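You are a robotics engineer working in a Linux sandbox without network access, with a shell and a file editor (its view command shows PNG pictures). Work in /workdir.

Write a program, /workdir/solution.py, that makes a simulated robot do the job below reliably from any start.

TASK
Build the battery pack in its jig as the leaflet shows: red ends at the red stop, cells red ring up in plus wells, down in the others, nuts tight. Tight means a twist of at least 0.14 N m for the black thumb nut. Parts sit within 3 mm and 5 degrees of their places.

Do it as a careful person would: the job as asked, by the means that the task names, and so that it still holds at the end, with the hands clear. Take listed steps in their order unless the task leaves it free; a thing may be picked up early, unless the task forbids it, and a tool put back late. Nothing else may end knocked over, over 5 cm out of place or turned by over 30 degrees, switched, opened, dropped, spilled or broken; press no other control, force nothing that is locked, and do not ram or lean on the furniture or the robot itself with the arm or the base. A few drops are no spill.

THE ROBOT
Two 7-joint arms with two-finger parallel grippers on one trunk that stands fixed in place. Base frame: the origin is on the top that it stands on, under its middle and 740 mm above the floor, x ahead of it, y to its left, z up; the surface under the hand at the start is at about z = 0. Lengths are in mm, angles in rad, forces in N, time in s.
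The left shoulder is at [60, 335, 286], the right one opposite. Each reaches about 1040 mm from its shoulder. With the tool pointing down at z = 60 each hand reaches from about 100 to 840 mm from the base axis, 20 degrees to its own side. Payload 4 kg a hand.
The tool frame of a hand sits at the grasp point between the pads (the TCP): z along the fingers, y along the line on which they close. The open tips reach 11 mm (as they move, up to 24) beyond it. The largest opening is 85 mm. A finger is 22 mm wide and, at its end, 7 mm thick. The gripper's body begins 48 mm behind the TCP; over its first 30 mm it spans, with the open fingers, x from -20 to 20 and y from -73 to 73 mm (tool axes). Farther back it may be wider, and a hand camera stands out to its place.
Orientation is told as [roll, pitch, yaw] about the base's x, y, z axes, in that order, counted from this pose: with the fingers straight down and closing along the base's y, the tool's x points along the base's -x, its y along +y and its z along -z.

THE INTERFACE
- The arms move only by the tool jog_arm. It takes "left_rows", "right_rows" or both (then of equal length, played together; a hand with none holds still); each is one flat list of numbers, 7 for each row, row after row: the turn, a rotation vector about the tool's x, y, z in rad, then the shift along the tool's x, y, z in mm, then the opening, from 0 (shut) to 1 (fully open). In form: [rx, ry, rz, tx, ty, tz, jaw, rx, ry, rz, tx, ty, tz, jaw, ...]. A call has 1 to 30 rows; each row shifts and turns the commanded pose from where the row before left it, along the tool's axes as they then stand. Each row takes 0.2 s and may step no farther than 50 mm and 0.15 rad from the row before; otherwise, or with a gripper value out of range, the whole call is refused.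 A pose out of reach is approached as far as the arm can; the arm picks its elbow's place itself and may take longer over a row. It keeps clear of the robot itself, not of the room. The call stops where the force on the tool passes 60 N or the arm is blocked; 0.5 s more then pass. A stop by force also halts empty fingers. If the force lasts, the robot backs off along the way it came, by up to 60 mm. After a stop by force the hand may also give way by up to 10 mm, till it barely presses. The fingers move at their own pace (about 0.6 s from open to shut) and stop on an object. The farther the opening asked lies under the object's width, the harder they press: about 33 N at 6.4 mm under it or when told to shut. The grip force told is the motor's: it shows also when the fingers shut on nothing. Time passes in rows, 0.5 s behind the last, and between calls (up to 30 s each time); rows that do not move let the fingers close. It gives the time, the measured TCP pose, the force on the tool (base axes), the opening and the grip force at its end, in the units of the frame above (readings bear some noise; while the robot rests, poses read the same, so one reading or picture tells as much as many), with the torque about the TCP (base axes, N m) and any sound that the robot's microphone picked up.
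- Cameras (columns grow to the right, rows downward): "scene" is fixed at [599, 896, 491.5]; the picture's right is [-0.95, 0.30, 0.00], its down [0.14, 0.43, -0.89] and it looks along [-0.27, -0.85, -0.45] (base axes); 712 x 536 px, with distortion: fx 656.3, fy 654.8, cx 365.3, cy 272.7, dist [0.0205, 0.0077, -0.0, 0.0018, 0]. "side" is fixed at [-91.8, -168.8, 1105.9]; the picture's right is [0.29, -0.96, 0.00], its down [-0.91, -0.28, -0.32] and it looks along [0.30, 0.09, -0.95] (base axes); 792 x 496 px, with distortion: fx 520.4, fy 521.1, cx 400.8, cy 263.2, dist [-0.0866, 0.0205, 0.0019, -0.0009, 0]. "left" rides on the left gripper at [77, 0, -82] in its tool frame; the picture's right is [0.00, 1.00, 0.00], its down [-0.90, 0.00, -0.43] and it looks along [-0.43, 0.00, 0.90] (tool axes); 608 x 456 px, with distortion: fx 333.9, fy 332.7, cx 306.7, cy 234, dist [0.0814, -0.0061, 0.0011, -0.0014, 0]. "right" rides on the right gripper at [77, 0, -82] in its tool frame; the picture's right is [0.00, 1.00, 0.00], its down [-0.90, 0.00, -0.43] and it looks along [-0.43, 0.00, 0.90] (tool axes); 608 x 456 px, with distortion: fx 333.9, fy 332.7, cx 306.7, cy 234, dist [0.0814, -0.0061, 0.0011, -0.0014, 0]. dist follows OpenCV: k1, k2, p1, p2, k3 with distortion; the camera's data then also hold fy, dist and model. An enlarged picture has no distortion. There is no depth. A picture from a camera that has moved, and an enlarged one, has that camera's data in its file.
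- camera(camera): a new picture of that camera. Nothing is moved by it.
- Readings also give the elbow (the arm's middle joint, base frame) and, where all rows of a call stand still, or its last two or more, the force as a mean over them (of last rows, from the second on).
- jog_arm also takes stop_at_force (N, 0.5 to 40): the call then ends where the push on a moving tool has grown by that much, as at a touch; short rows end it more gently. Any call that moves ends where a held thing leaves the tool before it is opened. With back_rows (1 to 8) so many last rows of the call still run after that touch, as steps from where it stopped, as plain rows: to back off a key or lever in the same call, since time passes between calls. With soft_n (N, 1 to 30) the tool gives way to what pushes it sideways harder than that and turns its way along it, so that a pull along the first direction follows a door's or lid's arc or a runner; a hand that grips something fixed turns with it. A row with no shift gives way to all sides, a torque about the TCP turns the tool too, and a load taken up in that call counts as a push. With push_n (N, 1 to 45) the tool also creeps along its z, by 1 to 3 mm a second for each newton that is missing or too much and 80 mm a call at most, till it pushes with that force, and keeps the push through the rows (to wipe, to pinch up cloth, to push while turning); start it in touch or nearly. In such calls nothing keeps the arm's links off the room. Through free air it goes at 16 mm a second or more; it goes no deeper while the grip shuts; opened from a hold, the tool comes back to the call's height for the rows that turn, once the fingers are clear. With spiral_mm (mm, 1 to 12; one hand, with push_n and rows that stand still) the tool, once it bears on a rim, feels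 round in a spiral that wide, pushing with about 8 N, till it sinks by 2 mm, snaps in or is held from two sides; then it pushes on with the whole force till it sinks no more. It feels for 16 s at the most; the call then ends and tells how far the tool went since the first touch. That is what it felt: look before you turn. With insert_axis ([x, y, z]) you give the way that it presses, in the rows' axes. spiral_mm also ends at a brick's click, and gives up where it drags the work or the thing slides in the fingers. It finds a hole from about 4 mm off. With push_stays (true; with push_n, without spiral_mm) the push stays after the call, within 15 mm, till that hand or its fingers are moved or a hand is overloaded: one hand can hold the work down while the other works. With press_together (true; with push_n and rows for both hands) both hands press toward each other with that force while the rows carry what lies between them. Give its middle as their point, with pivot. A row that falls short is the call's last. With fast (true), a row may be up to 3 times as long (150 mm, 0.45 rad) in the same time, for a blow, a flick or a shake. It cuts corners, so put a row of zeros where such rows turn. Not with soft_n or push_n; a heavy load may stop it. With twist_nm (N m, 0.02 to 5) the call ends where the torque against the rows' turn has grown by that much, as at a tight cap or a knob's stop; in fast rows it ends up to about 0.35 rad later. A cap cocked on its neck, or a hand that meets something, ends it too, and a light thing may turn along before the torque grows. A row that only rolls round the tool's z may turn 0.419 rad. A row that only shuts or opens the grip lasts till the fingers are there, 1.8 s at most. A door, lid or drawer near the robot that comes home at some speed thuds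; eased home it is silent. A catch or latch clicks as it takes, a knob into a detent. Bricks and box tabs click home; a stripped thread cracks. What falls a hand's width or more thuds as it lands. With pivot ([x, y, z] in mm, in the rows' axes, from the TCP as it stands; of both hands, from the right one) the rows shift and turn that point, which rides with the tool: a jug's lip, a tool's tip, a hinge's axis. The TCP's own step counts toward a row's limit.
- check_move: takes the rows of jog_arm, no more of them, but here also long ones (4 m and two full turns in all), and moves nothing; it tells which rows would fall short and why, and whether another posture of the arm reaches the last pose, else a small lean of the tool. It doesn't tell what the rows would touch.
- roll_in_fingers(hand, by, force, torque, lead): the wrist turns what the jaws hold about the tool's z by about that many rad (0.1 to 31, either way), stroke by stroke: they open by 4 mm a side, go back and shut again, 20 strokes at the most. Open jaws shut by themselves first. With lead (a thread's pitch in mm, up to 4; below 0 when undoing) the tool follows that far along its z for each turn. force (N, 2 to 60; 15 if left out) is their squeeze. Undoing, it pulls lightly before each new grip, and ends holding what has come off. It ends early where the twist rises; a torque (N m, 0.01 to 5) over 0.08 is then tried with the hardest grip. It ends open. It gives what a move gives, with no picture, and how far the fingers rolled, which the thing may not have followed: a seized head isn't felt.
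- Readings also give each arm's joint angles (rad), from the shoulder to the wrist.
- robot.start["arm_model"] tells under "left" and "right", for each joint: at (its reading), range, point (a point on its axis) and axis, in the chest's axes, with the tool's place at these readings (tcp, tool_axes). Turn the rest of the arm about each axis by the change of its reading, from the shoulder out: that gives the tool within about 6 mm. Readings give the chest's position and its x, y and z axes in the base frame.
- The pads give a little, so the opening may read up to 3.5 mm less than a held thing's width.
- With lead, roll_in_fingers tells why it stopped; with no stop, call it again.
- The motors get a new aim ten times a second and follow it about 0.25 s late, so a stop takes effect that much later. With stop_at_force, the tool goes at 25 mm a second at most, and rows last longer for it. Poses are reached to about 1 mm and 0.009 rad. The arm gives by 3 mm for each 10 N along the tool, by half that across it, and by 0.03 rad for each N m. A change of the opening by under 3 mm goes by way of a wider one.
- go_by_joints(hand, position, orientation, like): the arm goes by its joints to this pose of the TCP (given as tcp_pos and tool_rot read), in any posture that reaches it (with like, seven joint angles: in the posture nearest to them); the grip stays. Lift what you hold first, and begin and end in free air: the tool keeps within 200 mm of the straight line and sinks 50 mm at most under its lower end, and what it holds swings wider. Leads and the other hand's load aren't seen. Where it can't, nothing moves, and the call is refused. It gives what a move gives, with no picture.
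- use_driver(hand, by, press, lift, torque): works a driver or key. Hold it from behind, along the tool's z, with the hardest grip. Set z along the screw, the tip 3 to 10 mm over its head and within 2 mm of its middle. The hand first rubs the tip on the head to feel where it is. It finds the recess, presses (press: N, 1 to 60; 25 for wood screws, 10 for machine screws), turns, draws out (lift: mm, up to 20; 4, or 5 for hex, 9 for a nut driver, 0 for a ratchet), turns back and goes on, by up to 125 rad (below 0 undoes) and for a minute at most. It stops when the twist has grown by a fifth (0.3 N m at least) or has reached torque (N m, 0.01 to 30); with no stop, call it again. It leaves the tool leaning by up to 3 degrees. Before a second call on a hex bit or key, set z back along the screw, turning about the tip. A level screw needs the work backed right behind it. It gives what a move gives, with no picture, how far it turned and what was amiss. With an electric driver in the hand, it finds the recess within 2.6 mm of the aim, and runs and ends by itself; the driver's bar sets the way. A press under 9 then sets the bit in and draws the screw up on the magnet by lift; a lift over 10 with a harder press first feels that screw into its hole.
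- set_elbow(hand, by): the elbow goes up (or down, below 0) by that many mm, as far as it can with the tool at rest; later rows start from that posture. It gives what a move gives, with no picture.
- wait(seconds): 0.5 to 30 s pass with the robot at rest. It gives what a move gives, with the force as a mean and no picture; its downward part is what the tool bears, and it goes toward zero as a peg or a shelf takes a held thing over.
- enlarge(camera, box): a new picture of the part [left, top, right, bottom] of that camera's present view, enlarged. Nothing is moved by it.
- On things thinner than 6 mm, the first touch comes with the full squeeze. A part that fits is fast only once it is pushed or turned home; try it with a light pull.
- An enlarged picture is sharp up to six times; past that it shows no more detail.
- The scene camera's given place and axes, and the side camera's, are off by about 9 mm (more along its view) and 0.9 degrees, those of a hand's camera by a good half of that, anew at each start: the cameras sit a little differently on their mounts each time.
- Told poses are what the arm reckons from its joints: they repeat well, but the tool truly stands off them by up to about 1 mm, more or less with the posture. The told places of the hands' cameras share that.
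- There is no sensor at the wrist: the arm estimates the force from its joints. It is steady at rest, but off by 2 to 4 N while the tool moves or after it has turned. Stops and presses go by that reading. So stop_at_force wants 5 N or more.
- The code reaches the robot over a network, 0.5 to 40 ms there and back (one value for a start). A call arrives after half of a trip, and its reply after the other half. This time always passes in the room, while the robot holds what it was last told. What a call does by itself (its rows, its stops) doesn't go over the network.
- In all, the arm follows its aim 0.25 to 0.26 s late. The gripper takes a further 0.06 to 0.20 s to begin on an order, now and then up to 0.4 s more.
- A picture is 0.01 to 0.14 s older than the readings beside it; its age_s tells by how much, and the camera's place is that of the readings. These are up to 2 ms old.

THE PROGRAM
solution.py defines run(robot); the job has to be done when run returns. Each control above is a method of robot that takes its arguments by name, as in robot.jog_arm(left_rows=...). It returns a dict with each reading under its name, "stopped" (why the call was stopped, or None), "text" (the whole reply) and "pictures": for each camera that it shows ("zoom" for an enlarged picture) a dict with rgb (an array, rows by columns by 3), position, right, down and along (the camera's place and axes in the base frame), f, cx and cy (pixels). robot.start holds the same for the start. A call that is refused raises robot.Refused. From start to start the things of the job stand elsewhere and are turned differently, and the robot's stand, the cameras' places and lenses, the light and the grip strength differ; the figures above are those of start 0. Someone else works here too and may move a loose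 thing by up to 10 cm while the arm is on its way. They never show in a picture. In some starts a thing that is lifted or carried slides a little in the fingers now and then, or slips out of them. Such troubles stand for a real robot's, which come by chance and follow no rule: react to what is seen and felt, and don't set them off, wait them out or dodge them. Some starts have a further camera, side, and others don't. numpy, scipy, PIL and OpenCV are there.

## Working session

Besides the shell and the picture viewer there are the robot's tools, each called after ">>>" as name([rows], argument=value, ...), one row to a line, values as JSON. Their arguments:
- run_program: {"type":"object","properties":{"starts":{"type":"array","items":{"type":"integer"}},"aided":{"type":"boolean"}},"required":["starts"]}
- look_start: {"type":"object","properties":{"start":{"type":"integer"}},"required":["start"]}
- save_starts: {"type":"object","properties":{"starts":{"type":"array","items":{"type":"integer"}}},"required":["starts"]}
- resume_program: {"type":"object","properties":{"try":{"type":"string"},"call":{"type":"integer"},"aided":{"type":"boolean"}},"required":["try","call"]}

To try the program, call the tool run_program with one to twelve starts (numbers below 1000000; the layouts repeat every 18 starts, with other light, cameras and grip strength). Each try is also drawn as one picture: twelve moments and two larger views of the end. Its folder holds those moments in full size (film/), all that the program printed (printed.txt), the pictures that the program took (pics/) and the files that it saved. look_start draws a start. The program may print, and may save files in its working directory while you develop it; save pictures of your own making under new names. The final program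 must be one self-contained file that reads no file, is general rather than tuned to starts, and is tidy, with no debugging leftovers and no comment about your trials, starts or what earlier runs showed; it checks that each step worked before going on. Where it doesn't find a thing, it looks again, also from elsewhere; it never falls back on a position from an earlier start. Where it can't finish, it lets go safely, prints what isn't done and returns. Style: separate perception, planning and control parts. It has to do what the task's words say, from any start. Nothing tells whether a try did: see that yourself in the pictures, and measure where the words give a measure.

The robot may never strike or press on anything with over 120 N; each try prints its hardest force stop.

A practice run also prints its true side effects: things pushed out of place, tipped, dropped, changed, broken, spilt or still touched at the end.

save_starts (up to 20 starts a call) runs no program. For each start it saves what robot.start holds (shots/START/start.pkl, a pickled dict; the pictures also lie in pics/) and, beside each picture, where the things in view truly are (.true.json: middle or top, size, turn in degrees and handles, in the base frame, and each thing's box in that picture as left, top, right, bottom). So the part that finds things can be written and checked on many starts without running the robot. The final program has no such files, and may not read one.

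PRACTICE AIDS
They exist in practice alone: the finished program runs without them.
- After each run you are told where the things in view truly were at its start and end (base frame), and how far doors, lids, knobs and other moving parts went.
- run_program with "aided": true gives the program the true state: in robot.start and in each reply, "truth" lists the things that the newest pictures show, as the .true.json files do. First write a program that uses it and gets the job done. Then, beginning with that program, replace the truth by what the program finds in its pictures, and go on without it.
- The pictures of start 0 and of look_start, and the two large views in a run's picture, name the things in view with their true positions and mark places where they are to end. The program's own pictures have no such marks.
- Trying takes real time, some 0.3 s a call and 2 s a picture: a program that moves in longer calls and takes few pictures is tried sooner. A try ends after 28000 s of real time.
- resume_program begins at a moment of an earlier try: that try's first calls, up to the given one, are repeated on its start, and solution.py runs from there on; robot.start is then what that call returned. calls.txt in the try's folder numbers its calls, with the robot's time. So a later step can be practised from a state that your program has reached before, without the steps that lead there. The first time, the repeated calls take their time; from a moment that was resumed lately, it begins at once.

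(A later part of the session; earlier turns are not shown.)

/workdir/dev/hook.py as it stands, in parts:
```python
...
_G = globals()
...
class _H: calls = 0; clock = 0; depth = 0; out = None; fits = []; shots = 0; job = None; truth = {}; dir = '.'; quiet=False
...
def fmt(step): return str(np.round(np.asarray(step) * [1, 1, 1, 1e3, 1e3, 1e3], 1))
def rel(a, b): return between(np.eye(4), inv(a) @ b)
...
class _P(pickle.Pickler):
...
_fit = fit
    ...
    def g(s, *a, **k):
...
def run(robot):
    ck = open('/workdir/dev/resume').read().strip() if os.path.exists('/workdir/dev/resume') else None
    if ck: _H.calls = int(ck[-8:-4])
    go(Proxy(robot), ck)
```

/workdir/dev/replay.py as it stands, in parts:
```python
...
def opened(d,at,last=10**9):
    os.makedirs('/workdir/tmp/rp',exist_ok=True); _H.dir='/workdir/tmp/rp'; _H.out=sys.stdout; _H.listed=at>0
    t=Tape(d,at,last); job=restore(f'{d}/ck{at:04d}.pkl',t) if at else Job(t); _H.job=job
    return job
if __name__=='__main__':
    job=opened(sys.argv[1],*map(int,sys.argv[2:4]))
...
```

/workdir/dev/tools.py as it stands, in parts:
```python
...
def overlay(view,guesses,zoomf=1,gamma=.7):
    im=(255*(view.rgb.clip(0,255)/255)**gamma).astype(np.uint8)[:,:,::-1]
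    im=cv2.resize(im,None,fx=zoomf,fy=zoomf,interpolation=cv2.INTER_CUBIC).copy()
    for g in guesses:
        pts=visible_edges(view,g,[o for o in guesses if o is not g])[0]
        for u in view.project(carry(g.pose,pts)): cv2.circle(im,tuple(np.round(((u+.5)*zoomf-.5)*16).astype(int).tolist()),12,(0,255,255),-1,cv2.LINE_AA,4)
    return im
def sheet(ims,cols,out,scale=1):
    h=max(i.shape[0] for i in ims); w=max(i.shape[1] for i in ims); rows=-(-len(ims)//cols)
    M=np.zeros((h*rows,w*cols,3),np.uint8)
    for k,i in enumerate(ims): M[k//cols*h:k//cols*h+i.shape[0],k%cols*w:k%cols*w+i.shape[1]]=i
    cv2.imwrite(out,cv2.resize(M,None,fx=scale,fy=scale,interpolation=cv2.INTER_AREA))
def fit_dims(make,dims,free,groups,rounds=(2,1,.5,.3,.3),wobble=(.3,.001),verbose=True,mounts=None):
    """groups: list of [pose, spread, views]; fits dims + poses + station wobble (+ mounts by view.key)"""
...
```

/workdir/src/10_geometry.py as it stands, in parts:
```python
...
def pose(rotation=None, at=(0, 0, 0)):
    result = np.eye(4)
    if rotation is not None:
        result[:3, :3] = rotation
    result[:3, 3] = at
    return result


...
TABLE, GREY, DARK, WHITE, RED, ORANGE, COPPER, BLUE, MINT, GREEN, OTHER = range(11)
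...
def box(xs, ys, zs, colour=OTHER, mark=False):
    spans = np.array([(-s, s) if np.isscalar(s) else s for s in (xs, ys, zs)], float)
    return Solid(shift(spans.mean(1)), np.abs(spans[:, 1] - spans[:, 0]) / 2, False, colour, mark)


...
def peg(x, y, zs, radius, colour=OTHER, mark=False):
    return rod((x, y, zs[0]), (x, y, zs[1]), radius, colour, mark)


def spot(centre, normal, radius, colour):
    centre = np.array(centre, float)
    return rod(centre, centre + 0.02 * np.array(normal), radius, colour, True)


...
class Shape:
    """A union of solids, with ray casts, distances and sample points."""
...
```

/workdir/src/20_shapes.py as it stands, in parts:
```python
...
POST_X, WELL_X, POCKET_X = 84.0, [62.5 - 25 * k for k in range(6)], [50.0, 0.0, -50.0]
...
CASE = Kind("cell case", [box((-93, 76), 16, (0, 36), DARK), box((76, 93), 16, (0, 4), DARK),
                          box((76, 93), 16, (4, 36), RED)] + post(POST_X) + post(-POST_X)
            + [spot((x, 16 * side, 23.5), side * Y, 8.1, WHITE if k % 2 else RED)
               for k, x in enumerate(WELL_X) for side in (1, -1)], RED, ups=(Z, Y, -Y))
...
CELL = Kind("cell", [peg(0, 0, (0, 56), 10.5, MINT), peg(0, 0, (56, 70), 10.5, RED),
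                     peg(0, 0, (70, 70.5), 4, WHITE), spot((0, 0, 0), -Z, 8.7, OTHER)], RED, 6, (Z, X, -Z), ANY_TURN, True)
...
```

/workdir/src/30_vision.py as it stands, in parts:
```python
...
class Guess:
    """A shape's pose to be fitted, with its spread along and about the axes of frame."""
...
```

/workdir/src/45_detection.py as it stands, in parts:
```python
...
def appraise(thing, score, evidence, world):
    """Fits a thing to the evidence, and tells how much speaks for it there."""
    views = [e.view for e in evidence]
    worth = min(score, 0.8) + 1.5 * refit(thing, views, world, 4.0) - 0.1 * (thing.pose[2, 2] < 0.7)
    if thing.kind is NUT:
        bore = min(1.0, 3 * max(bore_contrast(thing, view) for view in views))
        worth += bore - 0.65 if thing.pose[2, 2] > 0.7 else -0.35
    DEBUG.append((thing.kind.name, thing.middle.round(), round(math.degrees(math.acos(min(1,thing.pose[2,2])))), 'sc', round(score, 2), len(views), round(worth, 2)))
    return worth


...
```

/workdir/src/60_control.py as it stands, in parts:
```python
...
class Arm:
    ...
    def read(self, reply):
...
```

View /workdir/tmp/a.png

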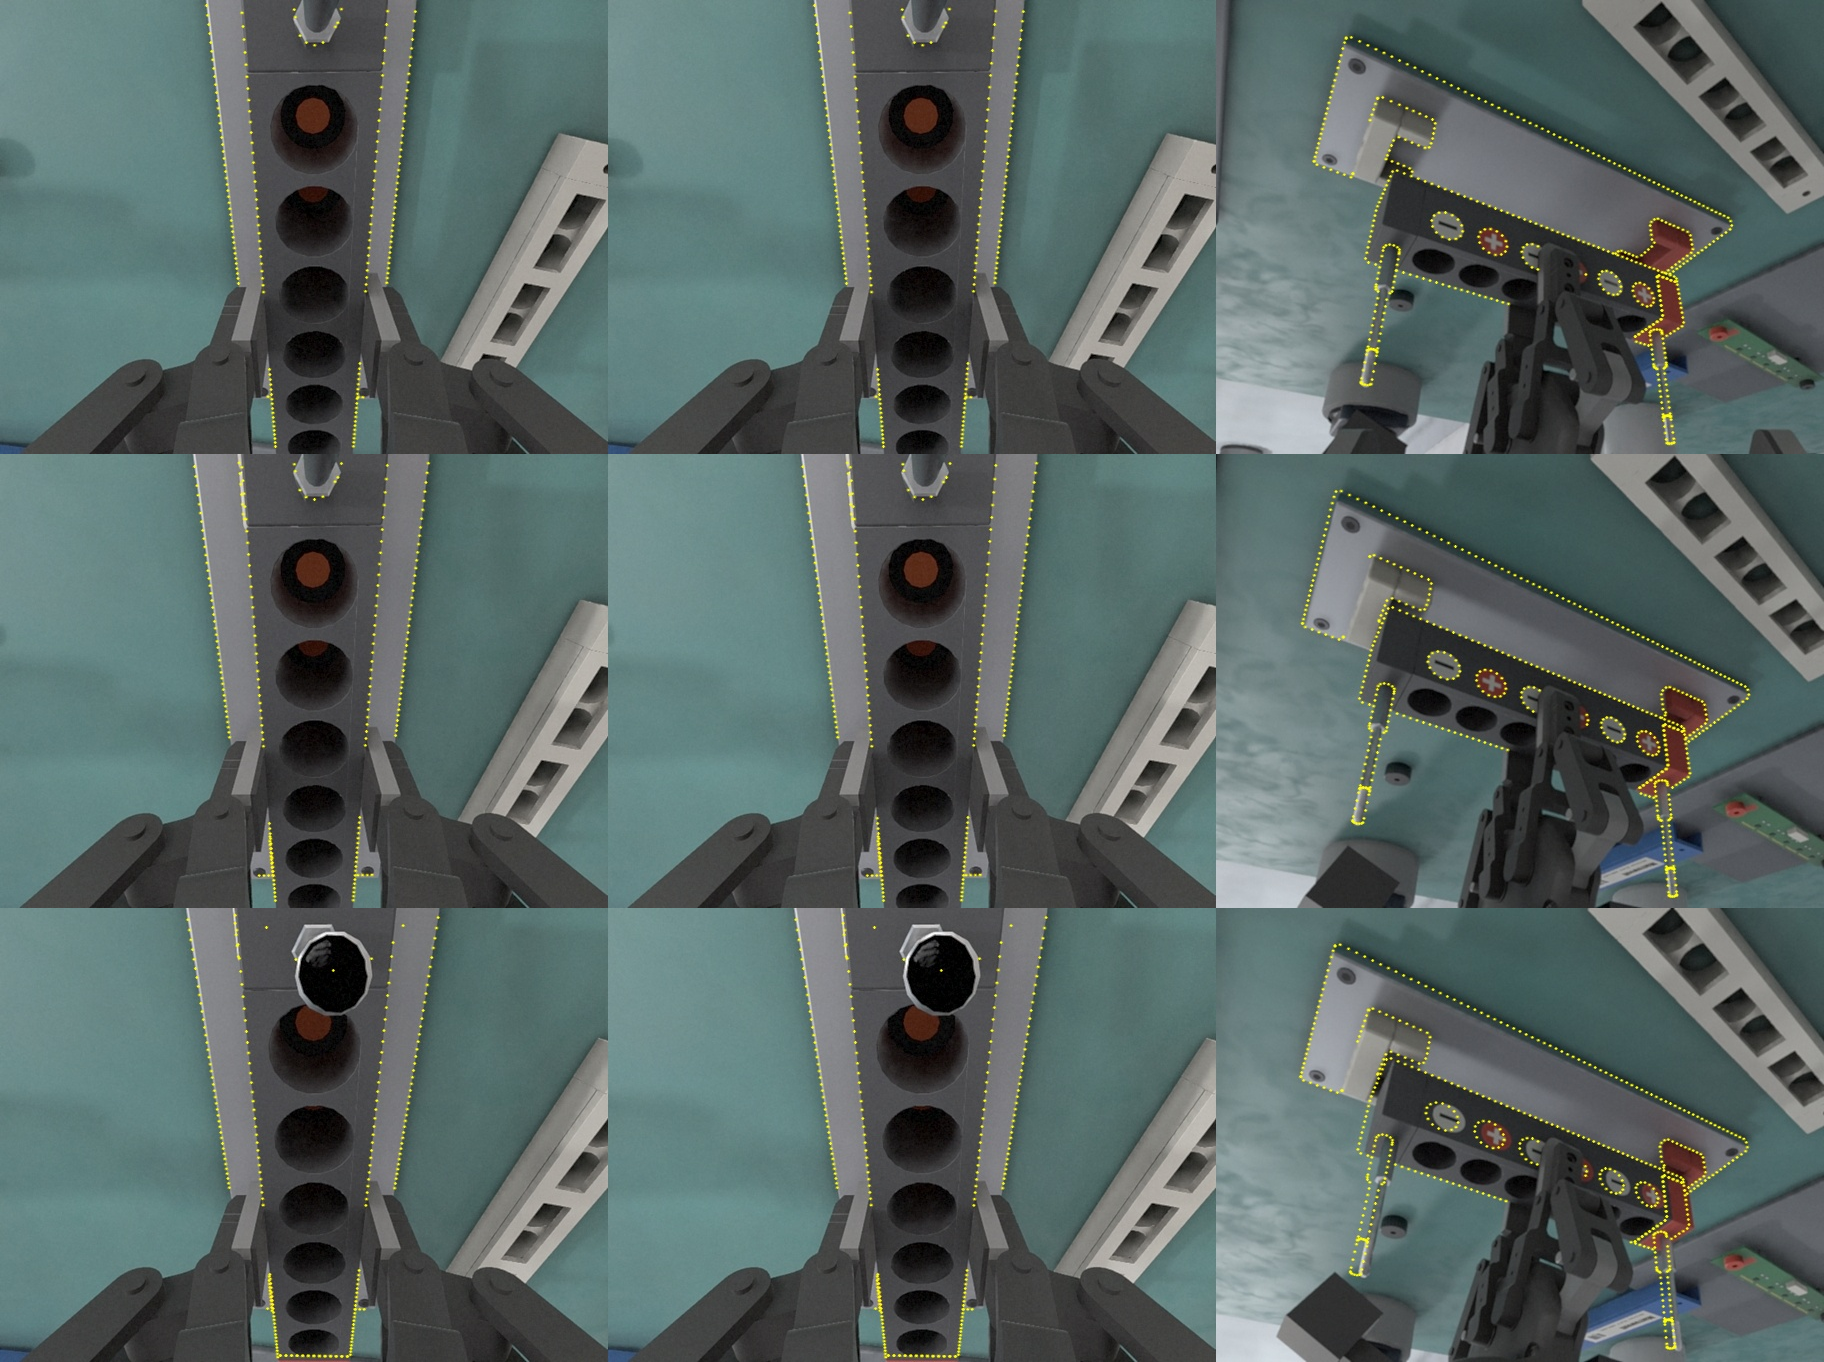

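```bash
cd /workdir && export OMP_NUM_THREADS=1 && cat > dev/rp.py <<'E'
# helpers: exec(open('dev/rp.py').read()); F=fits(run,ck,last) -> list of (call, guesses, views, before, cams, span)
import sys
__name__='rp'
exec(open('/workdir/dev/replay.py').read())
def fits(d,ck,last,quiet=True):
    d=glob.glob(f'/workdir/runs/{d}*')[0] if not d.startswith('/') else d
    job=opened(d,ck,last); F=[]; inner=_G['fit']
    if quiet: _H.out=open('/dev/null','w')
    def fit(gs,vs,span):
        rec=(_H.calls,[copy.copy(g) for g in gs],[copy.copy(v) for v in vs],span); r=inner(gs,vs,span); F.append(rec); return r
    _G['fit']=fit
    if ck:
        def once(): del job.scout.survey
        job.scout.survey=once
    try: job.run()
    except Done: pass
    _G['fit']=inner; _H.out=sys.stdout
    return job,F
def again(rec,span=None,times=1,mod=None,pick=None):
    n,gs,vs,sp=rec; gs=[copy.copy(g) for g in gs]; vs=[copy.copy(v) for v in (vs if pick is None else [vs[i] for i in pick])]
    if mod: mod(gs,vs)
    for _ in range(times): cov=_fit(gs,vs,span or sp)
    return gs,vs,cov
E
cat > tmp/t1.py <<'E'
exec(open('dev/rp.py').read())
job,F=fits('014_start0',64,124)
for rec in F:
    if len(rec[1])==2:
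        for span,times,pick in ((None,1,None),(4,1,None),(4,3,None),(4,1,[-1]),(4,1,[0])):
            gs,vs,cov=again(rec,span,times,None,pick)
            print(rec[0],span,times,pick,'rel',fmt(rel(gs[1].pose,gs[0].pose)),'jig',gs[1].pose[:3,3],'sup %.2f %.2f'%(gs[0].support,gs[1].support),fmt(gs[0].doubt),fmt(gs[1].doubt))
        if rec[0]==101:
            gs,vs,cov=again(rec); cv2.imwrite('tmp/a.png',overlay(vs[-1],gs,3))
E
python3 tmp/t1.py
```

```text
Traceback (most recent call last):
  File "/workdir/tmp/t1.py", line 1, in <module>
    exec(open('dev/rp.py').read())
    ~~~~^^^^^^^^^^^^^^^^^^^^^^^^^^
  File "<string>", line 4, in <module>
  File "<string>", line 3, in <module>
  File "/workdir/src/20_shapes.py", line 205, in <module>
    @dataclass(eq=False)
     ~~~~~~~~~^^^^^^^^^^
AttributeError: 'NoneType' object has no attribute '__dict__'. Did you mean: '__dir__'?
```

```bash
cd /workdir && export OMP_NUM_THREADS=1 && sed -i "s/^__name__='rp'/LIB=1/" dev/rp.py && sed -i "s/^if __name__=='__main__':/if 'LIB' not in globals():/" dev/replay.py && sed -i 's/math.acos(min(1,thing.pose\[2,2\]))/math.acos(np.clip(thing.pose[2,2],-1,1))/' src/45_detection.py && python3 tmp/t1.py
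```

```text
91 None 1 None rel [  1.7   0.2  46.1 -12.    4.4  -2.1] jig [360.    -7.47  -0.33] sup 0.93 0.92 [0.1 0.1 0.1 1.4 3.5 0.4] [0.1 0.2 0.1 1.2 1.9 0.6]
91 4 1 None rel [  1.7   0.2  46.1 -12.    4.4  -2.1] jig [360.    -7.47  -0.33] sup 0.93 0.92 [0.1 0.1 0.1 1.4 3.5 0.4] [0.1 0.2 0.1 1.2 1.9 0.6]
91 4 3 None rel [ 1.7  0.5 46.1 -6.7  5.5 -2.3] jig [360.    -7.52  -0.3 ] sup 0.93 0.91 [0.1 0.1 0.1 1.3 3.1 0.4] [0.1 0.2 0.1 1.2 1.9 0.6]
91 4 1 [-1] rel [  1.5   1.   46.2 -12.3   0.3   2.2] jig [359.26  -9.18  -0.17] sup 0.94 0.90 [0.5 1.  0.6 3.  4.2 3.8] [0.6 1.  0.6 1.8 1.9 3.7]
91 4 1 [0] rel [ -0.5  -0.   46.2 -15.8   3.9  -2.4] jig [360.03  -9.55  -0.37] sup 0.96 1.00 [0.1 0.2 0.1 2.5 3.9 0.5] [0.1 0.5 0.1 1.6 1.9 0.8]
96 None 1 None rel [ 1.   0.5 27.9 -0.5  1.8  7. ] jig [359.96  -6.43  -0.22] sup 0.92 0.84 [0.1 0.1 0.1 1.3 2.6 0.4] [0.1 0.2 0.1 1.2 1.7 0.5]
96 4 1 None rel [-0.6  0.8 27.8  8.2  0.   7. ] jig [359.95  -8.7   -0.12] sup 0.93 0.95 [0.1 0.1 0.1 1.2 2.  0.4] [0.1 0.2 0.1 0.9 1.6 0.5]
96 4 3 None rel [-0.5  0.8 27.9  6.9  0.3  6.7] jig [359.96  -8.67  -0.12] sup 0.92 0.94 [0.1 0.1 0.1 1.2 2.  0.4] [0.1 0.2 0.1 0.8 1.6 0.5]
96 4 1 [-1] rel [-0.3  1.7 28.6  0.9 -1.   8.1] jig [358.77  -8.3   -0.49] sup 0.94 0.88 [0.5 1.  0.6 2.9 4.1 3.8] [0.6 1.  0.6 1.8 1.9 3.6]
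96 4 1 [0] rel [-1.8  0.4 28.  -0.6  1.   7. ] jig [359.97  -9.12  -0.2 ] sup 0.96 0.98 [0.1 0.2 0.1 2.5 3.7 0.5] [0.1 0.2 0.1 1.2 1.8 0.7]
101 None 1 None rel [ 0.4 -0.2 28.5 -2.1  1.9 -2.2] jig [360.04  -6.18  -0.03] sup 0.95 0.88 [0.1 0.1 0.1 1.3 2.8 0.4] [0.1 0.2 0.1 1.1 1.7 0.6]
101 4 1 None rel [-1.3 -0.1 28.6  2.9 -0.3 -2. ] jig [360.03  -8.52   0.06] sup 0.92 0.93 [0.1 0.1 0.1 1.2 2.6 0.4] [0.1 0.2 0.1 0.9 1.7 0.6]
101 4 3 None rel [-1.3  0.1 28.6  1.6 -0.3 -2.4] jig [360.02  -8.52   0.02] sup 0.92 0.94 [0.1 0.1 0.1 1.2 2.3 0.4] [0.1 0.2 0.1 0.9 1.7 0.6]
101 4 1 [-1] rel [-1.2  1.  29.6 -1.5  0.8 -2.7] jig [358.63  -7.87  -0.45] sup 0.94 0.87 [0.5 1.  0.6 2.8 4.  3.8] [0.6 1.  0.6 1.8 1.9 3.6]
101 4 1 [0] rel [-2.7 -0.5 28.7 -4.2  0.7 -2.5] jig [360.12  -9.14  -0.04] sup 0.94 0.98 [0.2 0.2 0.1 2.5 4.5 0.5] [0.1 0.2 0.1 1.1 1.8 0.9]
108 None 1 None rel [-6.9  0.5 33.  14.4 89.4 -3.1] jig [359.75  -8.68  -0.  ] sup 0.65 0.94 [0.1 0.1 0.1 1.  0.5 0.4] [0.1 0.2 0.1 0.9 1.7 0.6]
108 4 1 None rel [-6.9  0.5 33.  14.4 89.4 -3.1] jig [359.75  -8.68  -0.  ] sup 0.65 0.94 [0.1 0.1 0.1 1.  0.5 0.4] [0.1 0.2 0.1 0.9 1.7 0.6]
108 4 3 None rel [-3.7  0.7 32.8 10.2 91.2 -2.3] jig [359.68  -5.62   0.08] sup 0.89 0.91 [0.1 0.1 0.1 0.9 0.5 0.4] [0.1 0.2 0.1 1.1 1.7 0.6]
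108 4 1 [-1] rel [-1.5  0.7 31.1 -2.6 17.7  1.8] jig [359.13  -6.77  -0.04] sup 0.34 0.79 [0.5 1.  0.7 4.8 6.7 5.3] [0.7 1.  0.6 1.9 1.9 3.8]
108 4 1 [0] rel [-6.6  0.1 33.   3.6 90.2 -2.6] jig [359.76  -8.64  -0.  ] sup 0.86 0.97 [0.1 0.2 0.1 1.4 0.7 0.6] [0.1 0.5 0.1 1.7 1.9 0.9]
113 None 1 None rel [-0.2  0.8 27.9  5.2 -4.5  3.4] jig [359.65  -9.15  -0.08] sup 0.64 0.96 [0.1 0.1 0.1 1.  0.5 0.4] [0.1 0.2 0.1 0.9 1.7 0.6]
113 4 1 None rel [ 3.4  0.8 27.9  4.2 -5.7  3.9] jig [359.63  -5.74  -0.08] sup 0.88 0.94 [0.1 0.1 0.1 0.9 0.5 0.4] [0.1 0.1 0.1 1.1 1.8 0.6]
113 4 3 None rel [ 3.2  0.9 27.9 -0.1 -6.2  3.9] jig [359.61  -5.89  -0.1 ] sup 0.89 0.92 [0.1 0.1 0.1 0.8 0.5 0.4] [0.1 0.1 0.1 1.  1.7 0.6]
113 4 1 [-1] rel [  2.9   0.6  27.4  11.3 -25.3  24. ] jig [359.44  -9.04  -0.15] sup 0.66 0.92 [0.5 1.  0.6 3.3 5.1 4.1] [0.6 1.  0.6 1.8 1.9 3.6]
113 4 1 [0] rel [-0.1  0.7 27.9  6.2 -5.   3.4] jig [359.66  -9.14  -0.07] sup 0.85 0.96 [0.1 0.2 0.1 1.5 0.6 0.5] [0.1 0.5 0.1 1.6 2.  0.9]
124 None 1 None rel [ 0.4 -0.2  7.9 -4.6  0.1  0.9] jig [359.72  -9.09  -0.29] sup 0.90 0.92 [0.4 0.4 0.3 1.8 2.1 1.2] [0.4 0.4 0.3 1.5 1.8 1.1]
124 4 1 None rel [ 0.4 -0.2  7.9 -4.5  0.1  0.9] jig [359.73  -9.1   -0.29] sup 0.90 0.91 [0.4 0.4 0.3 1.8 2.1 1.2] [0.4 0.4 0.3 1.5 1.8 1.1]
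124 4 3 None rel [ 0.4 -0.2  7.9 -6.8 -0.1  0.8] jig [359.66  -9.11  -0.24] sup 0.90 0.92 [0.4 0.4 0.3 1.7 2.  1.2] [0.4 0.4 0.3 1.4 1.7 1.1]
124 4 1 [-1] rel [ 0.2  0.9  8.9 -4.4  3.9  1.6] jig [358.62  -9.27  -0.3 ] sup 0.95 0.85 [1.  1.  0.6 2.9 4.4 4.1] [0.9 0.9 0.5 1.8 1.9 3.7]
124 4 1 [0] rel [ 0.2 -0.4  8.1 -5.9  0.2 -0.4] jig [359.88  -9.1   -0.29] sup 0.89 0.99 [0.4 0.4 0.5 4.1 2.4 1.3] [0.4 0.4 0.3 1.6 1.9 1.2]
```

```bash
cd /workdir && cat > dev/ov.py <<'E'
# python3 dev/ov.py RUN call call ... : stack overlays into tmp/a.png
import sys,glob,cv2,numpy as np
d=sys.argv[1] if sys.argv[1][0]=='/' else glob.glob(f'/workdir/runs/{sys.argv[1]}*')[0]
tiles=[]
for c in sys.argv[2:]:
    c,*which=c.split(':')
    im=cv2.imread(sorted(glob.glob(f'{d}/o{int(c):04d}_*.jpg'))[0]); n=round(im.shape[1]/608); w=im.shape[1]//n
    for k in (map(int,which[0]) if which else range(n)):
        t=cv2.resize(im[:,k*w:(k+1)*w],(608,454)); cv2.putText(t,f'{c}:{k}',(4,16),0,.55,(0,0,255),2); tiles.append(t)
cols=3 if len(tiles)!=4 else 2; cols=min(cols,len(tiles))
tiles+=[tiles[0]*0]*(-len(tiles)%cols)
M=np.vstack([np.hstack(tiles[i:i+cols]) for i in range(0,len(tiles),cols)])
if M.shape[1]>1500: M=cv2.resize(M,None,fx=.8,fy=.8,interpolation=cv2.INTER_AREA)
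cv2.imwrite('/workdir/tmp/a.png',M)
E
python3 dev/ov.py 014_start0 262 269 278 282 288:2 298
```

```text
(no output)
```

View /workdir/tmp/a.png

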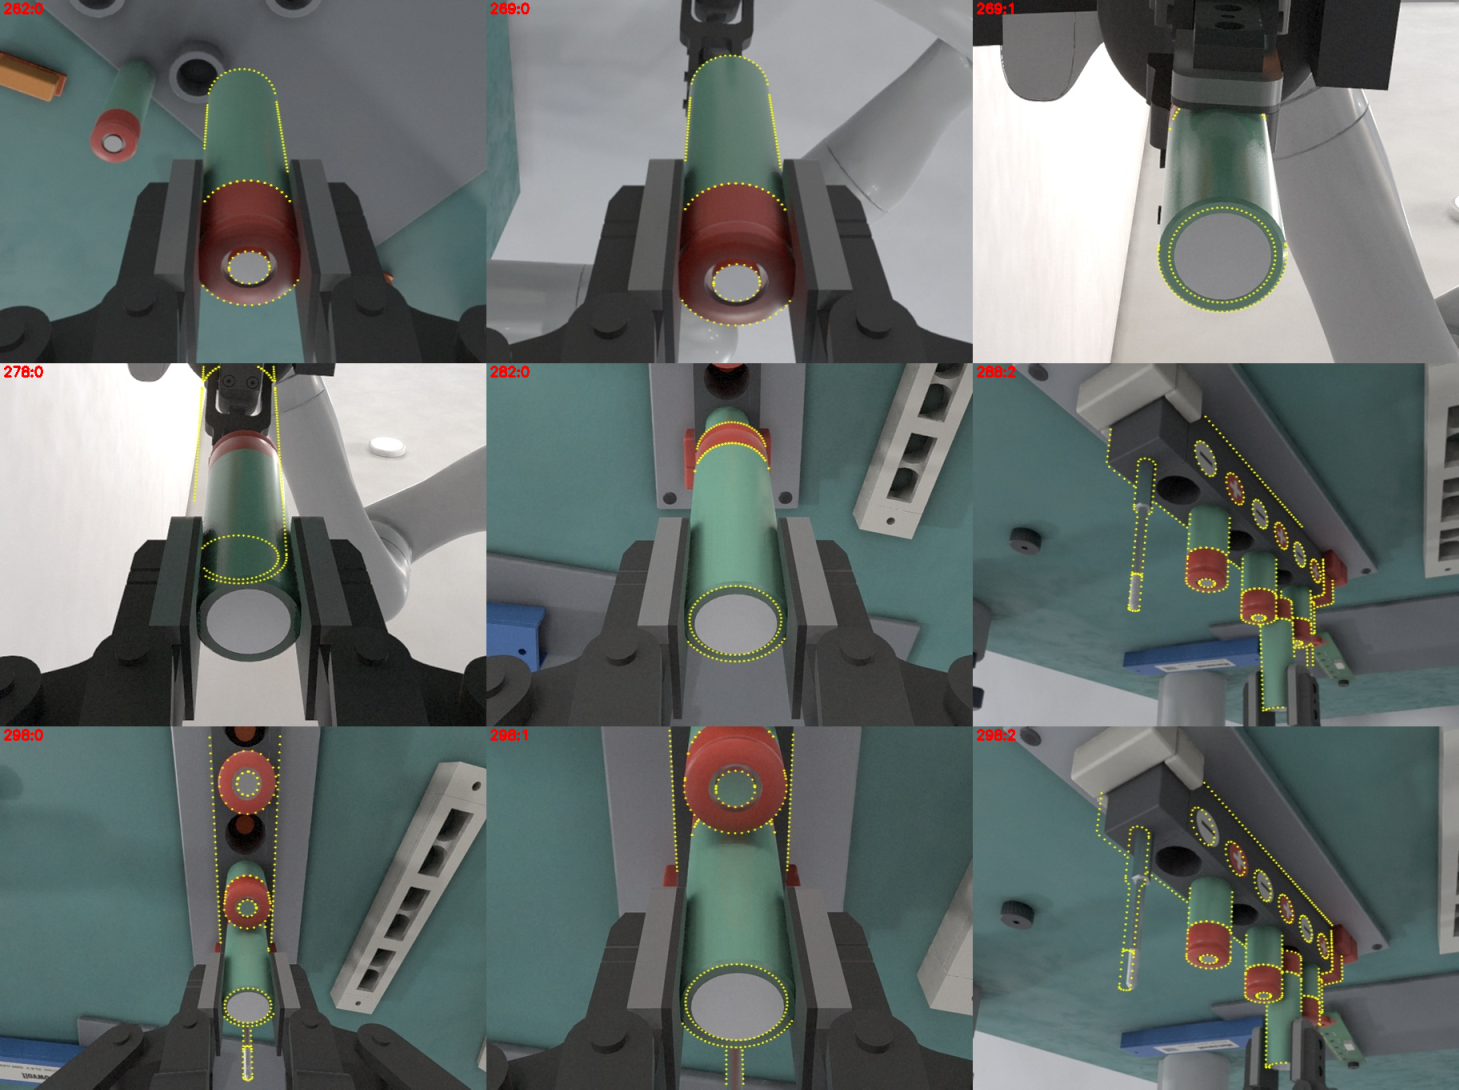

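```bash
cd /workdir && export OMP_NUM_THREADS=1 && cat > tmp/t1.py <<'E'
exec(open('dev/rp.py').read())
job,F=fits('014_start0',64,290)
def case(d): return Shape([box((-93, 76), 16, (0, 36), DARK), box((76, 93), 16, (0, 4), DARK), box((76, 93), 16, (4, 36), RED)]
   +[s for x in (84,-84) for s in (peg(x, 0, (36, d['hz']), d['hr']), peg(x, 0, (59.5, 92), 2.0), peg(x, 0, (92, 107), 2.1, WHITE))]
   + [spot((x, 16 * side, 23.5), side * Y, 8.1, WHITE if k % 2 else RED) for k, x in enumerate(WELL_X) for side in (1, -1)]+[spot((x,0,36),Z,d['wr'],OTHER) for x in WELL_X])
G=[]
for rec in F:
    if rec[0] in (72,96,101,124) and rec[1][0].shape is CASE.shape:
        gs,vs,_=again(rec,4); G.append([gs[0].pose,np.array([3,3,3,3,3,3.]),vs])
d,sh,t=fit_dims(case,dict(hz=59.5,hr=3.8,wr=10.8),['hz','hr','wr'],G,rounds=(2,1,.5,.4),wobble=(1,.003))
ims=[overlay(G[k][2][j],[Guess(sh,G[k][0],None)],1) for k,j in ((0,-1),(-2,0),(-1,0))]
def cell(d): return Shape([peg(0, 0, (0, 56), 10.5, MINT), peg(0, 0, (56, 70), 10.5, RED),peg(0, 0, (70, 70.5), d['br'], WHITE), spot((0, 0, 0), -Z, d['r'], OTHER)])
G=[]
for rec in F:
    if rec[0] in (269,282) and rec[1][0].shape is CELL.shape:
        gs,vs,_=again(rec,4); G.append([gs[0].pose,np.array([3,3,3,3,3,3.]),vs])
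d,sh,t=fit_dims(cell,dict(r=8.2,br=4),['r','br'],G,rounds=(1,.5,.4),wobble=(1,.003))
ims+=[overlay(g[2][-1],[Guess(sh,g[0],None)],1) for g in G[:3]]
sheet(ims,3,'tmp/a.png',.8)
E
python3 tmp/t1.py
```

```text
hz=60.00(0.14), hr=3.38(0.03), wr=10.73(0.01)
r=7.99(0.06), br=3.80(0.13)/workdir/src/65_skills.py:23: UserWarning: Gimbal lock detected. Setting third angle to zero since it is not possible to uniquely determine all angles.
  if not all(arm.swing_to(way) for way in ways):
```

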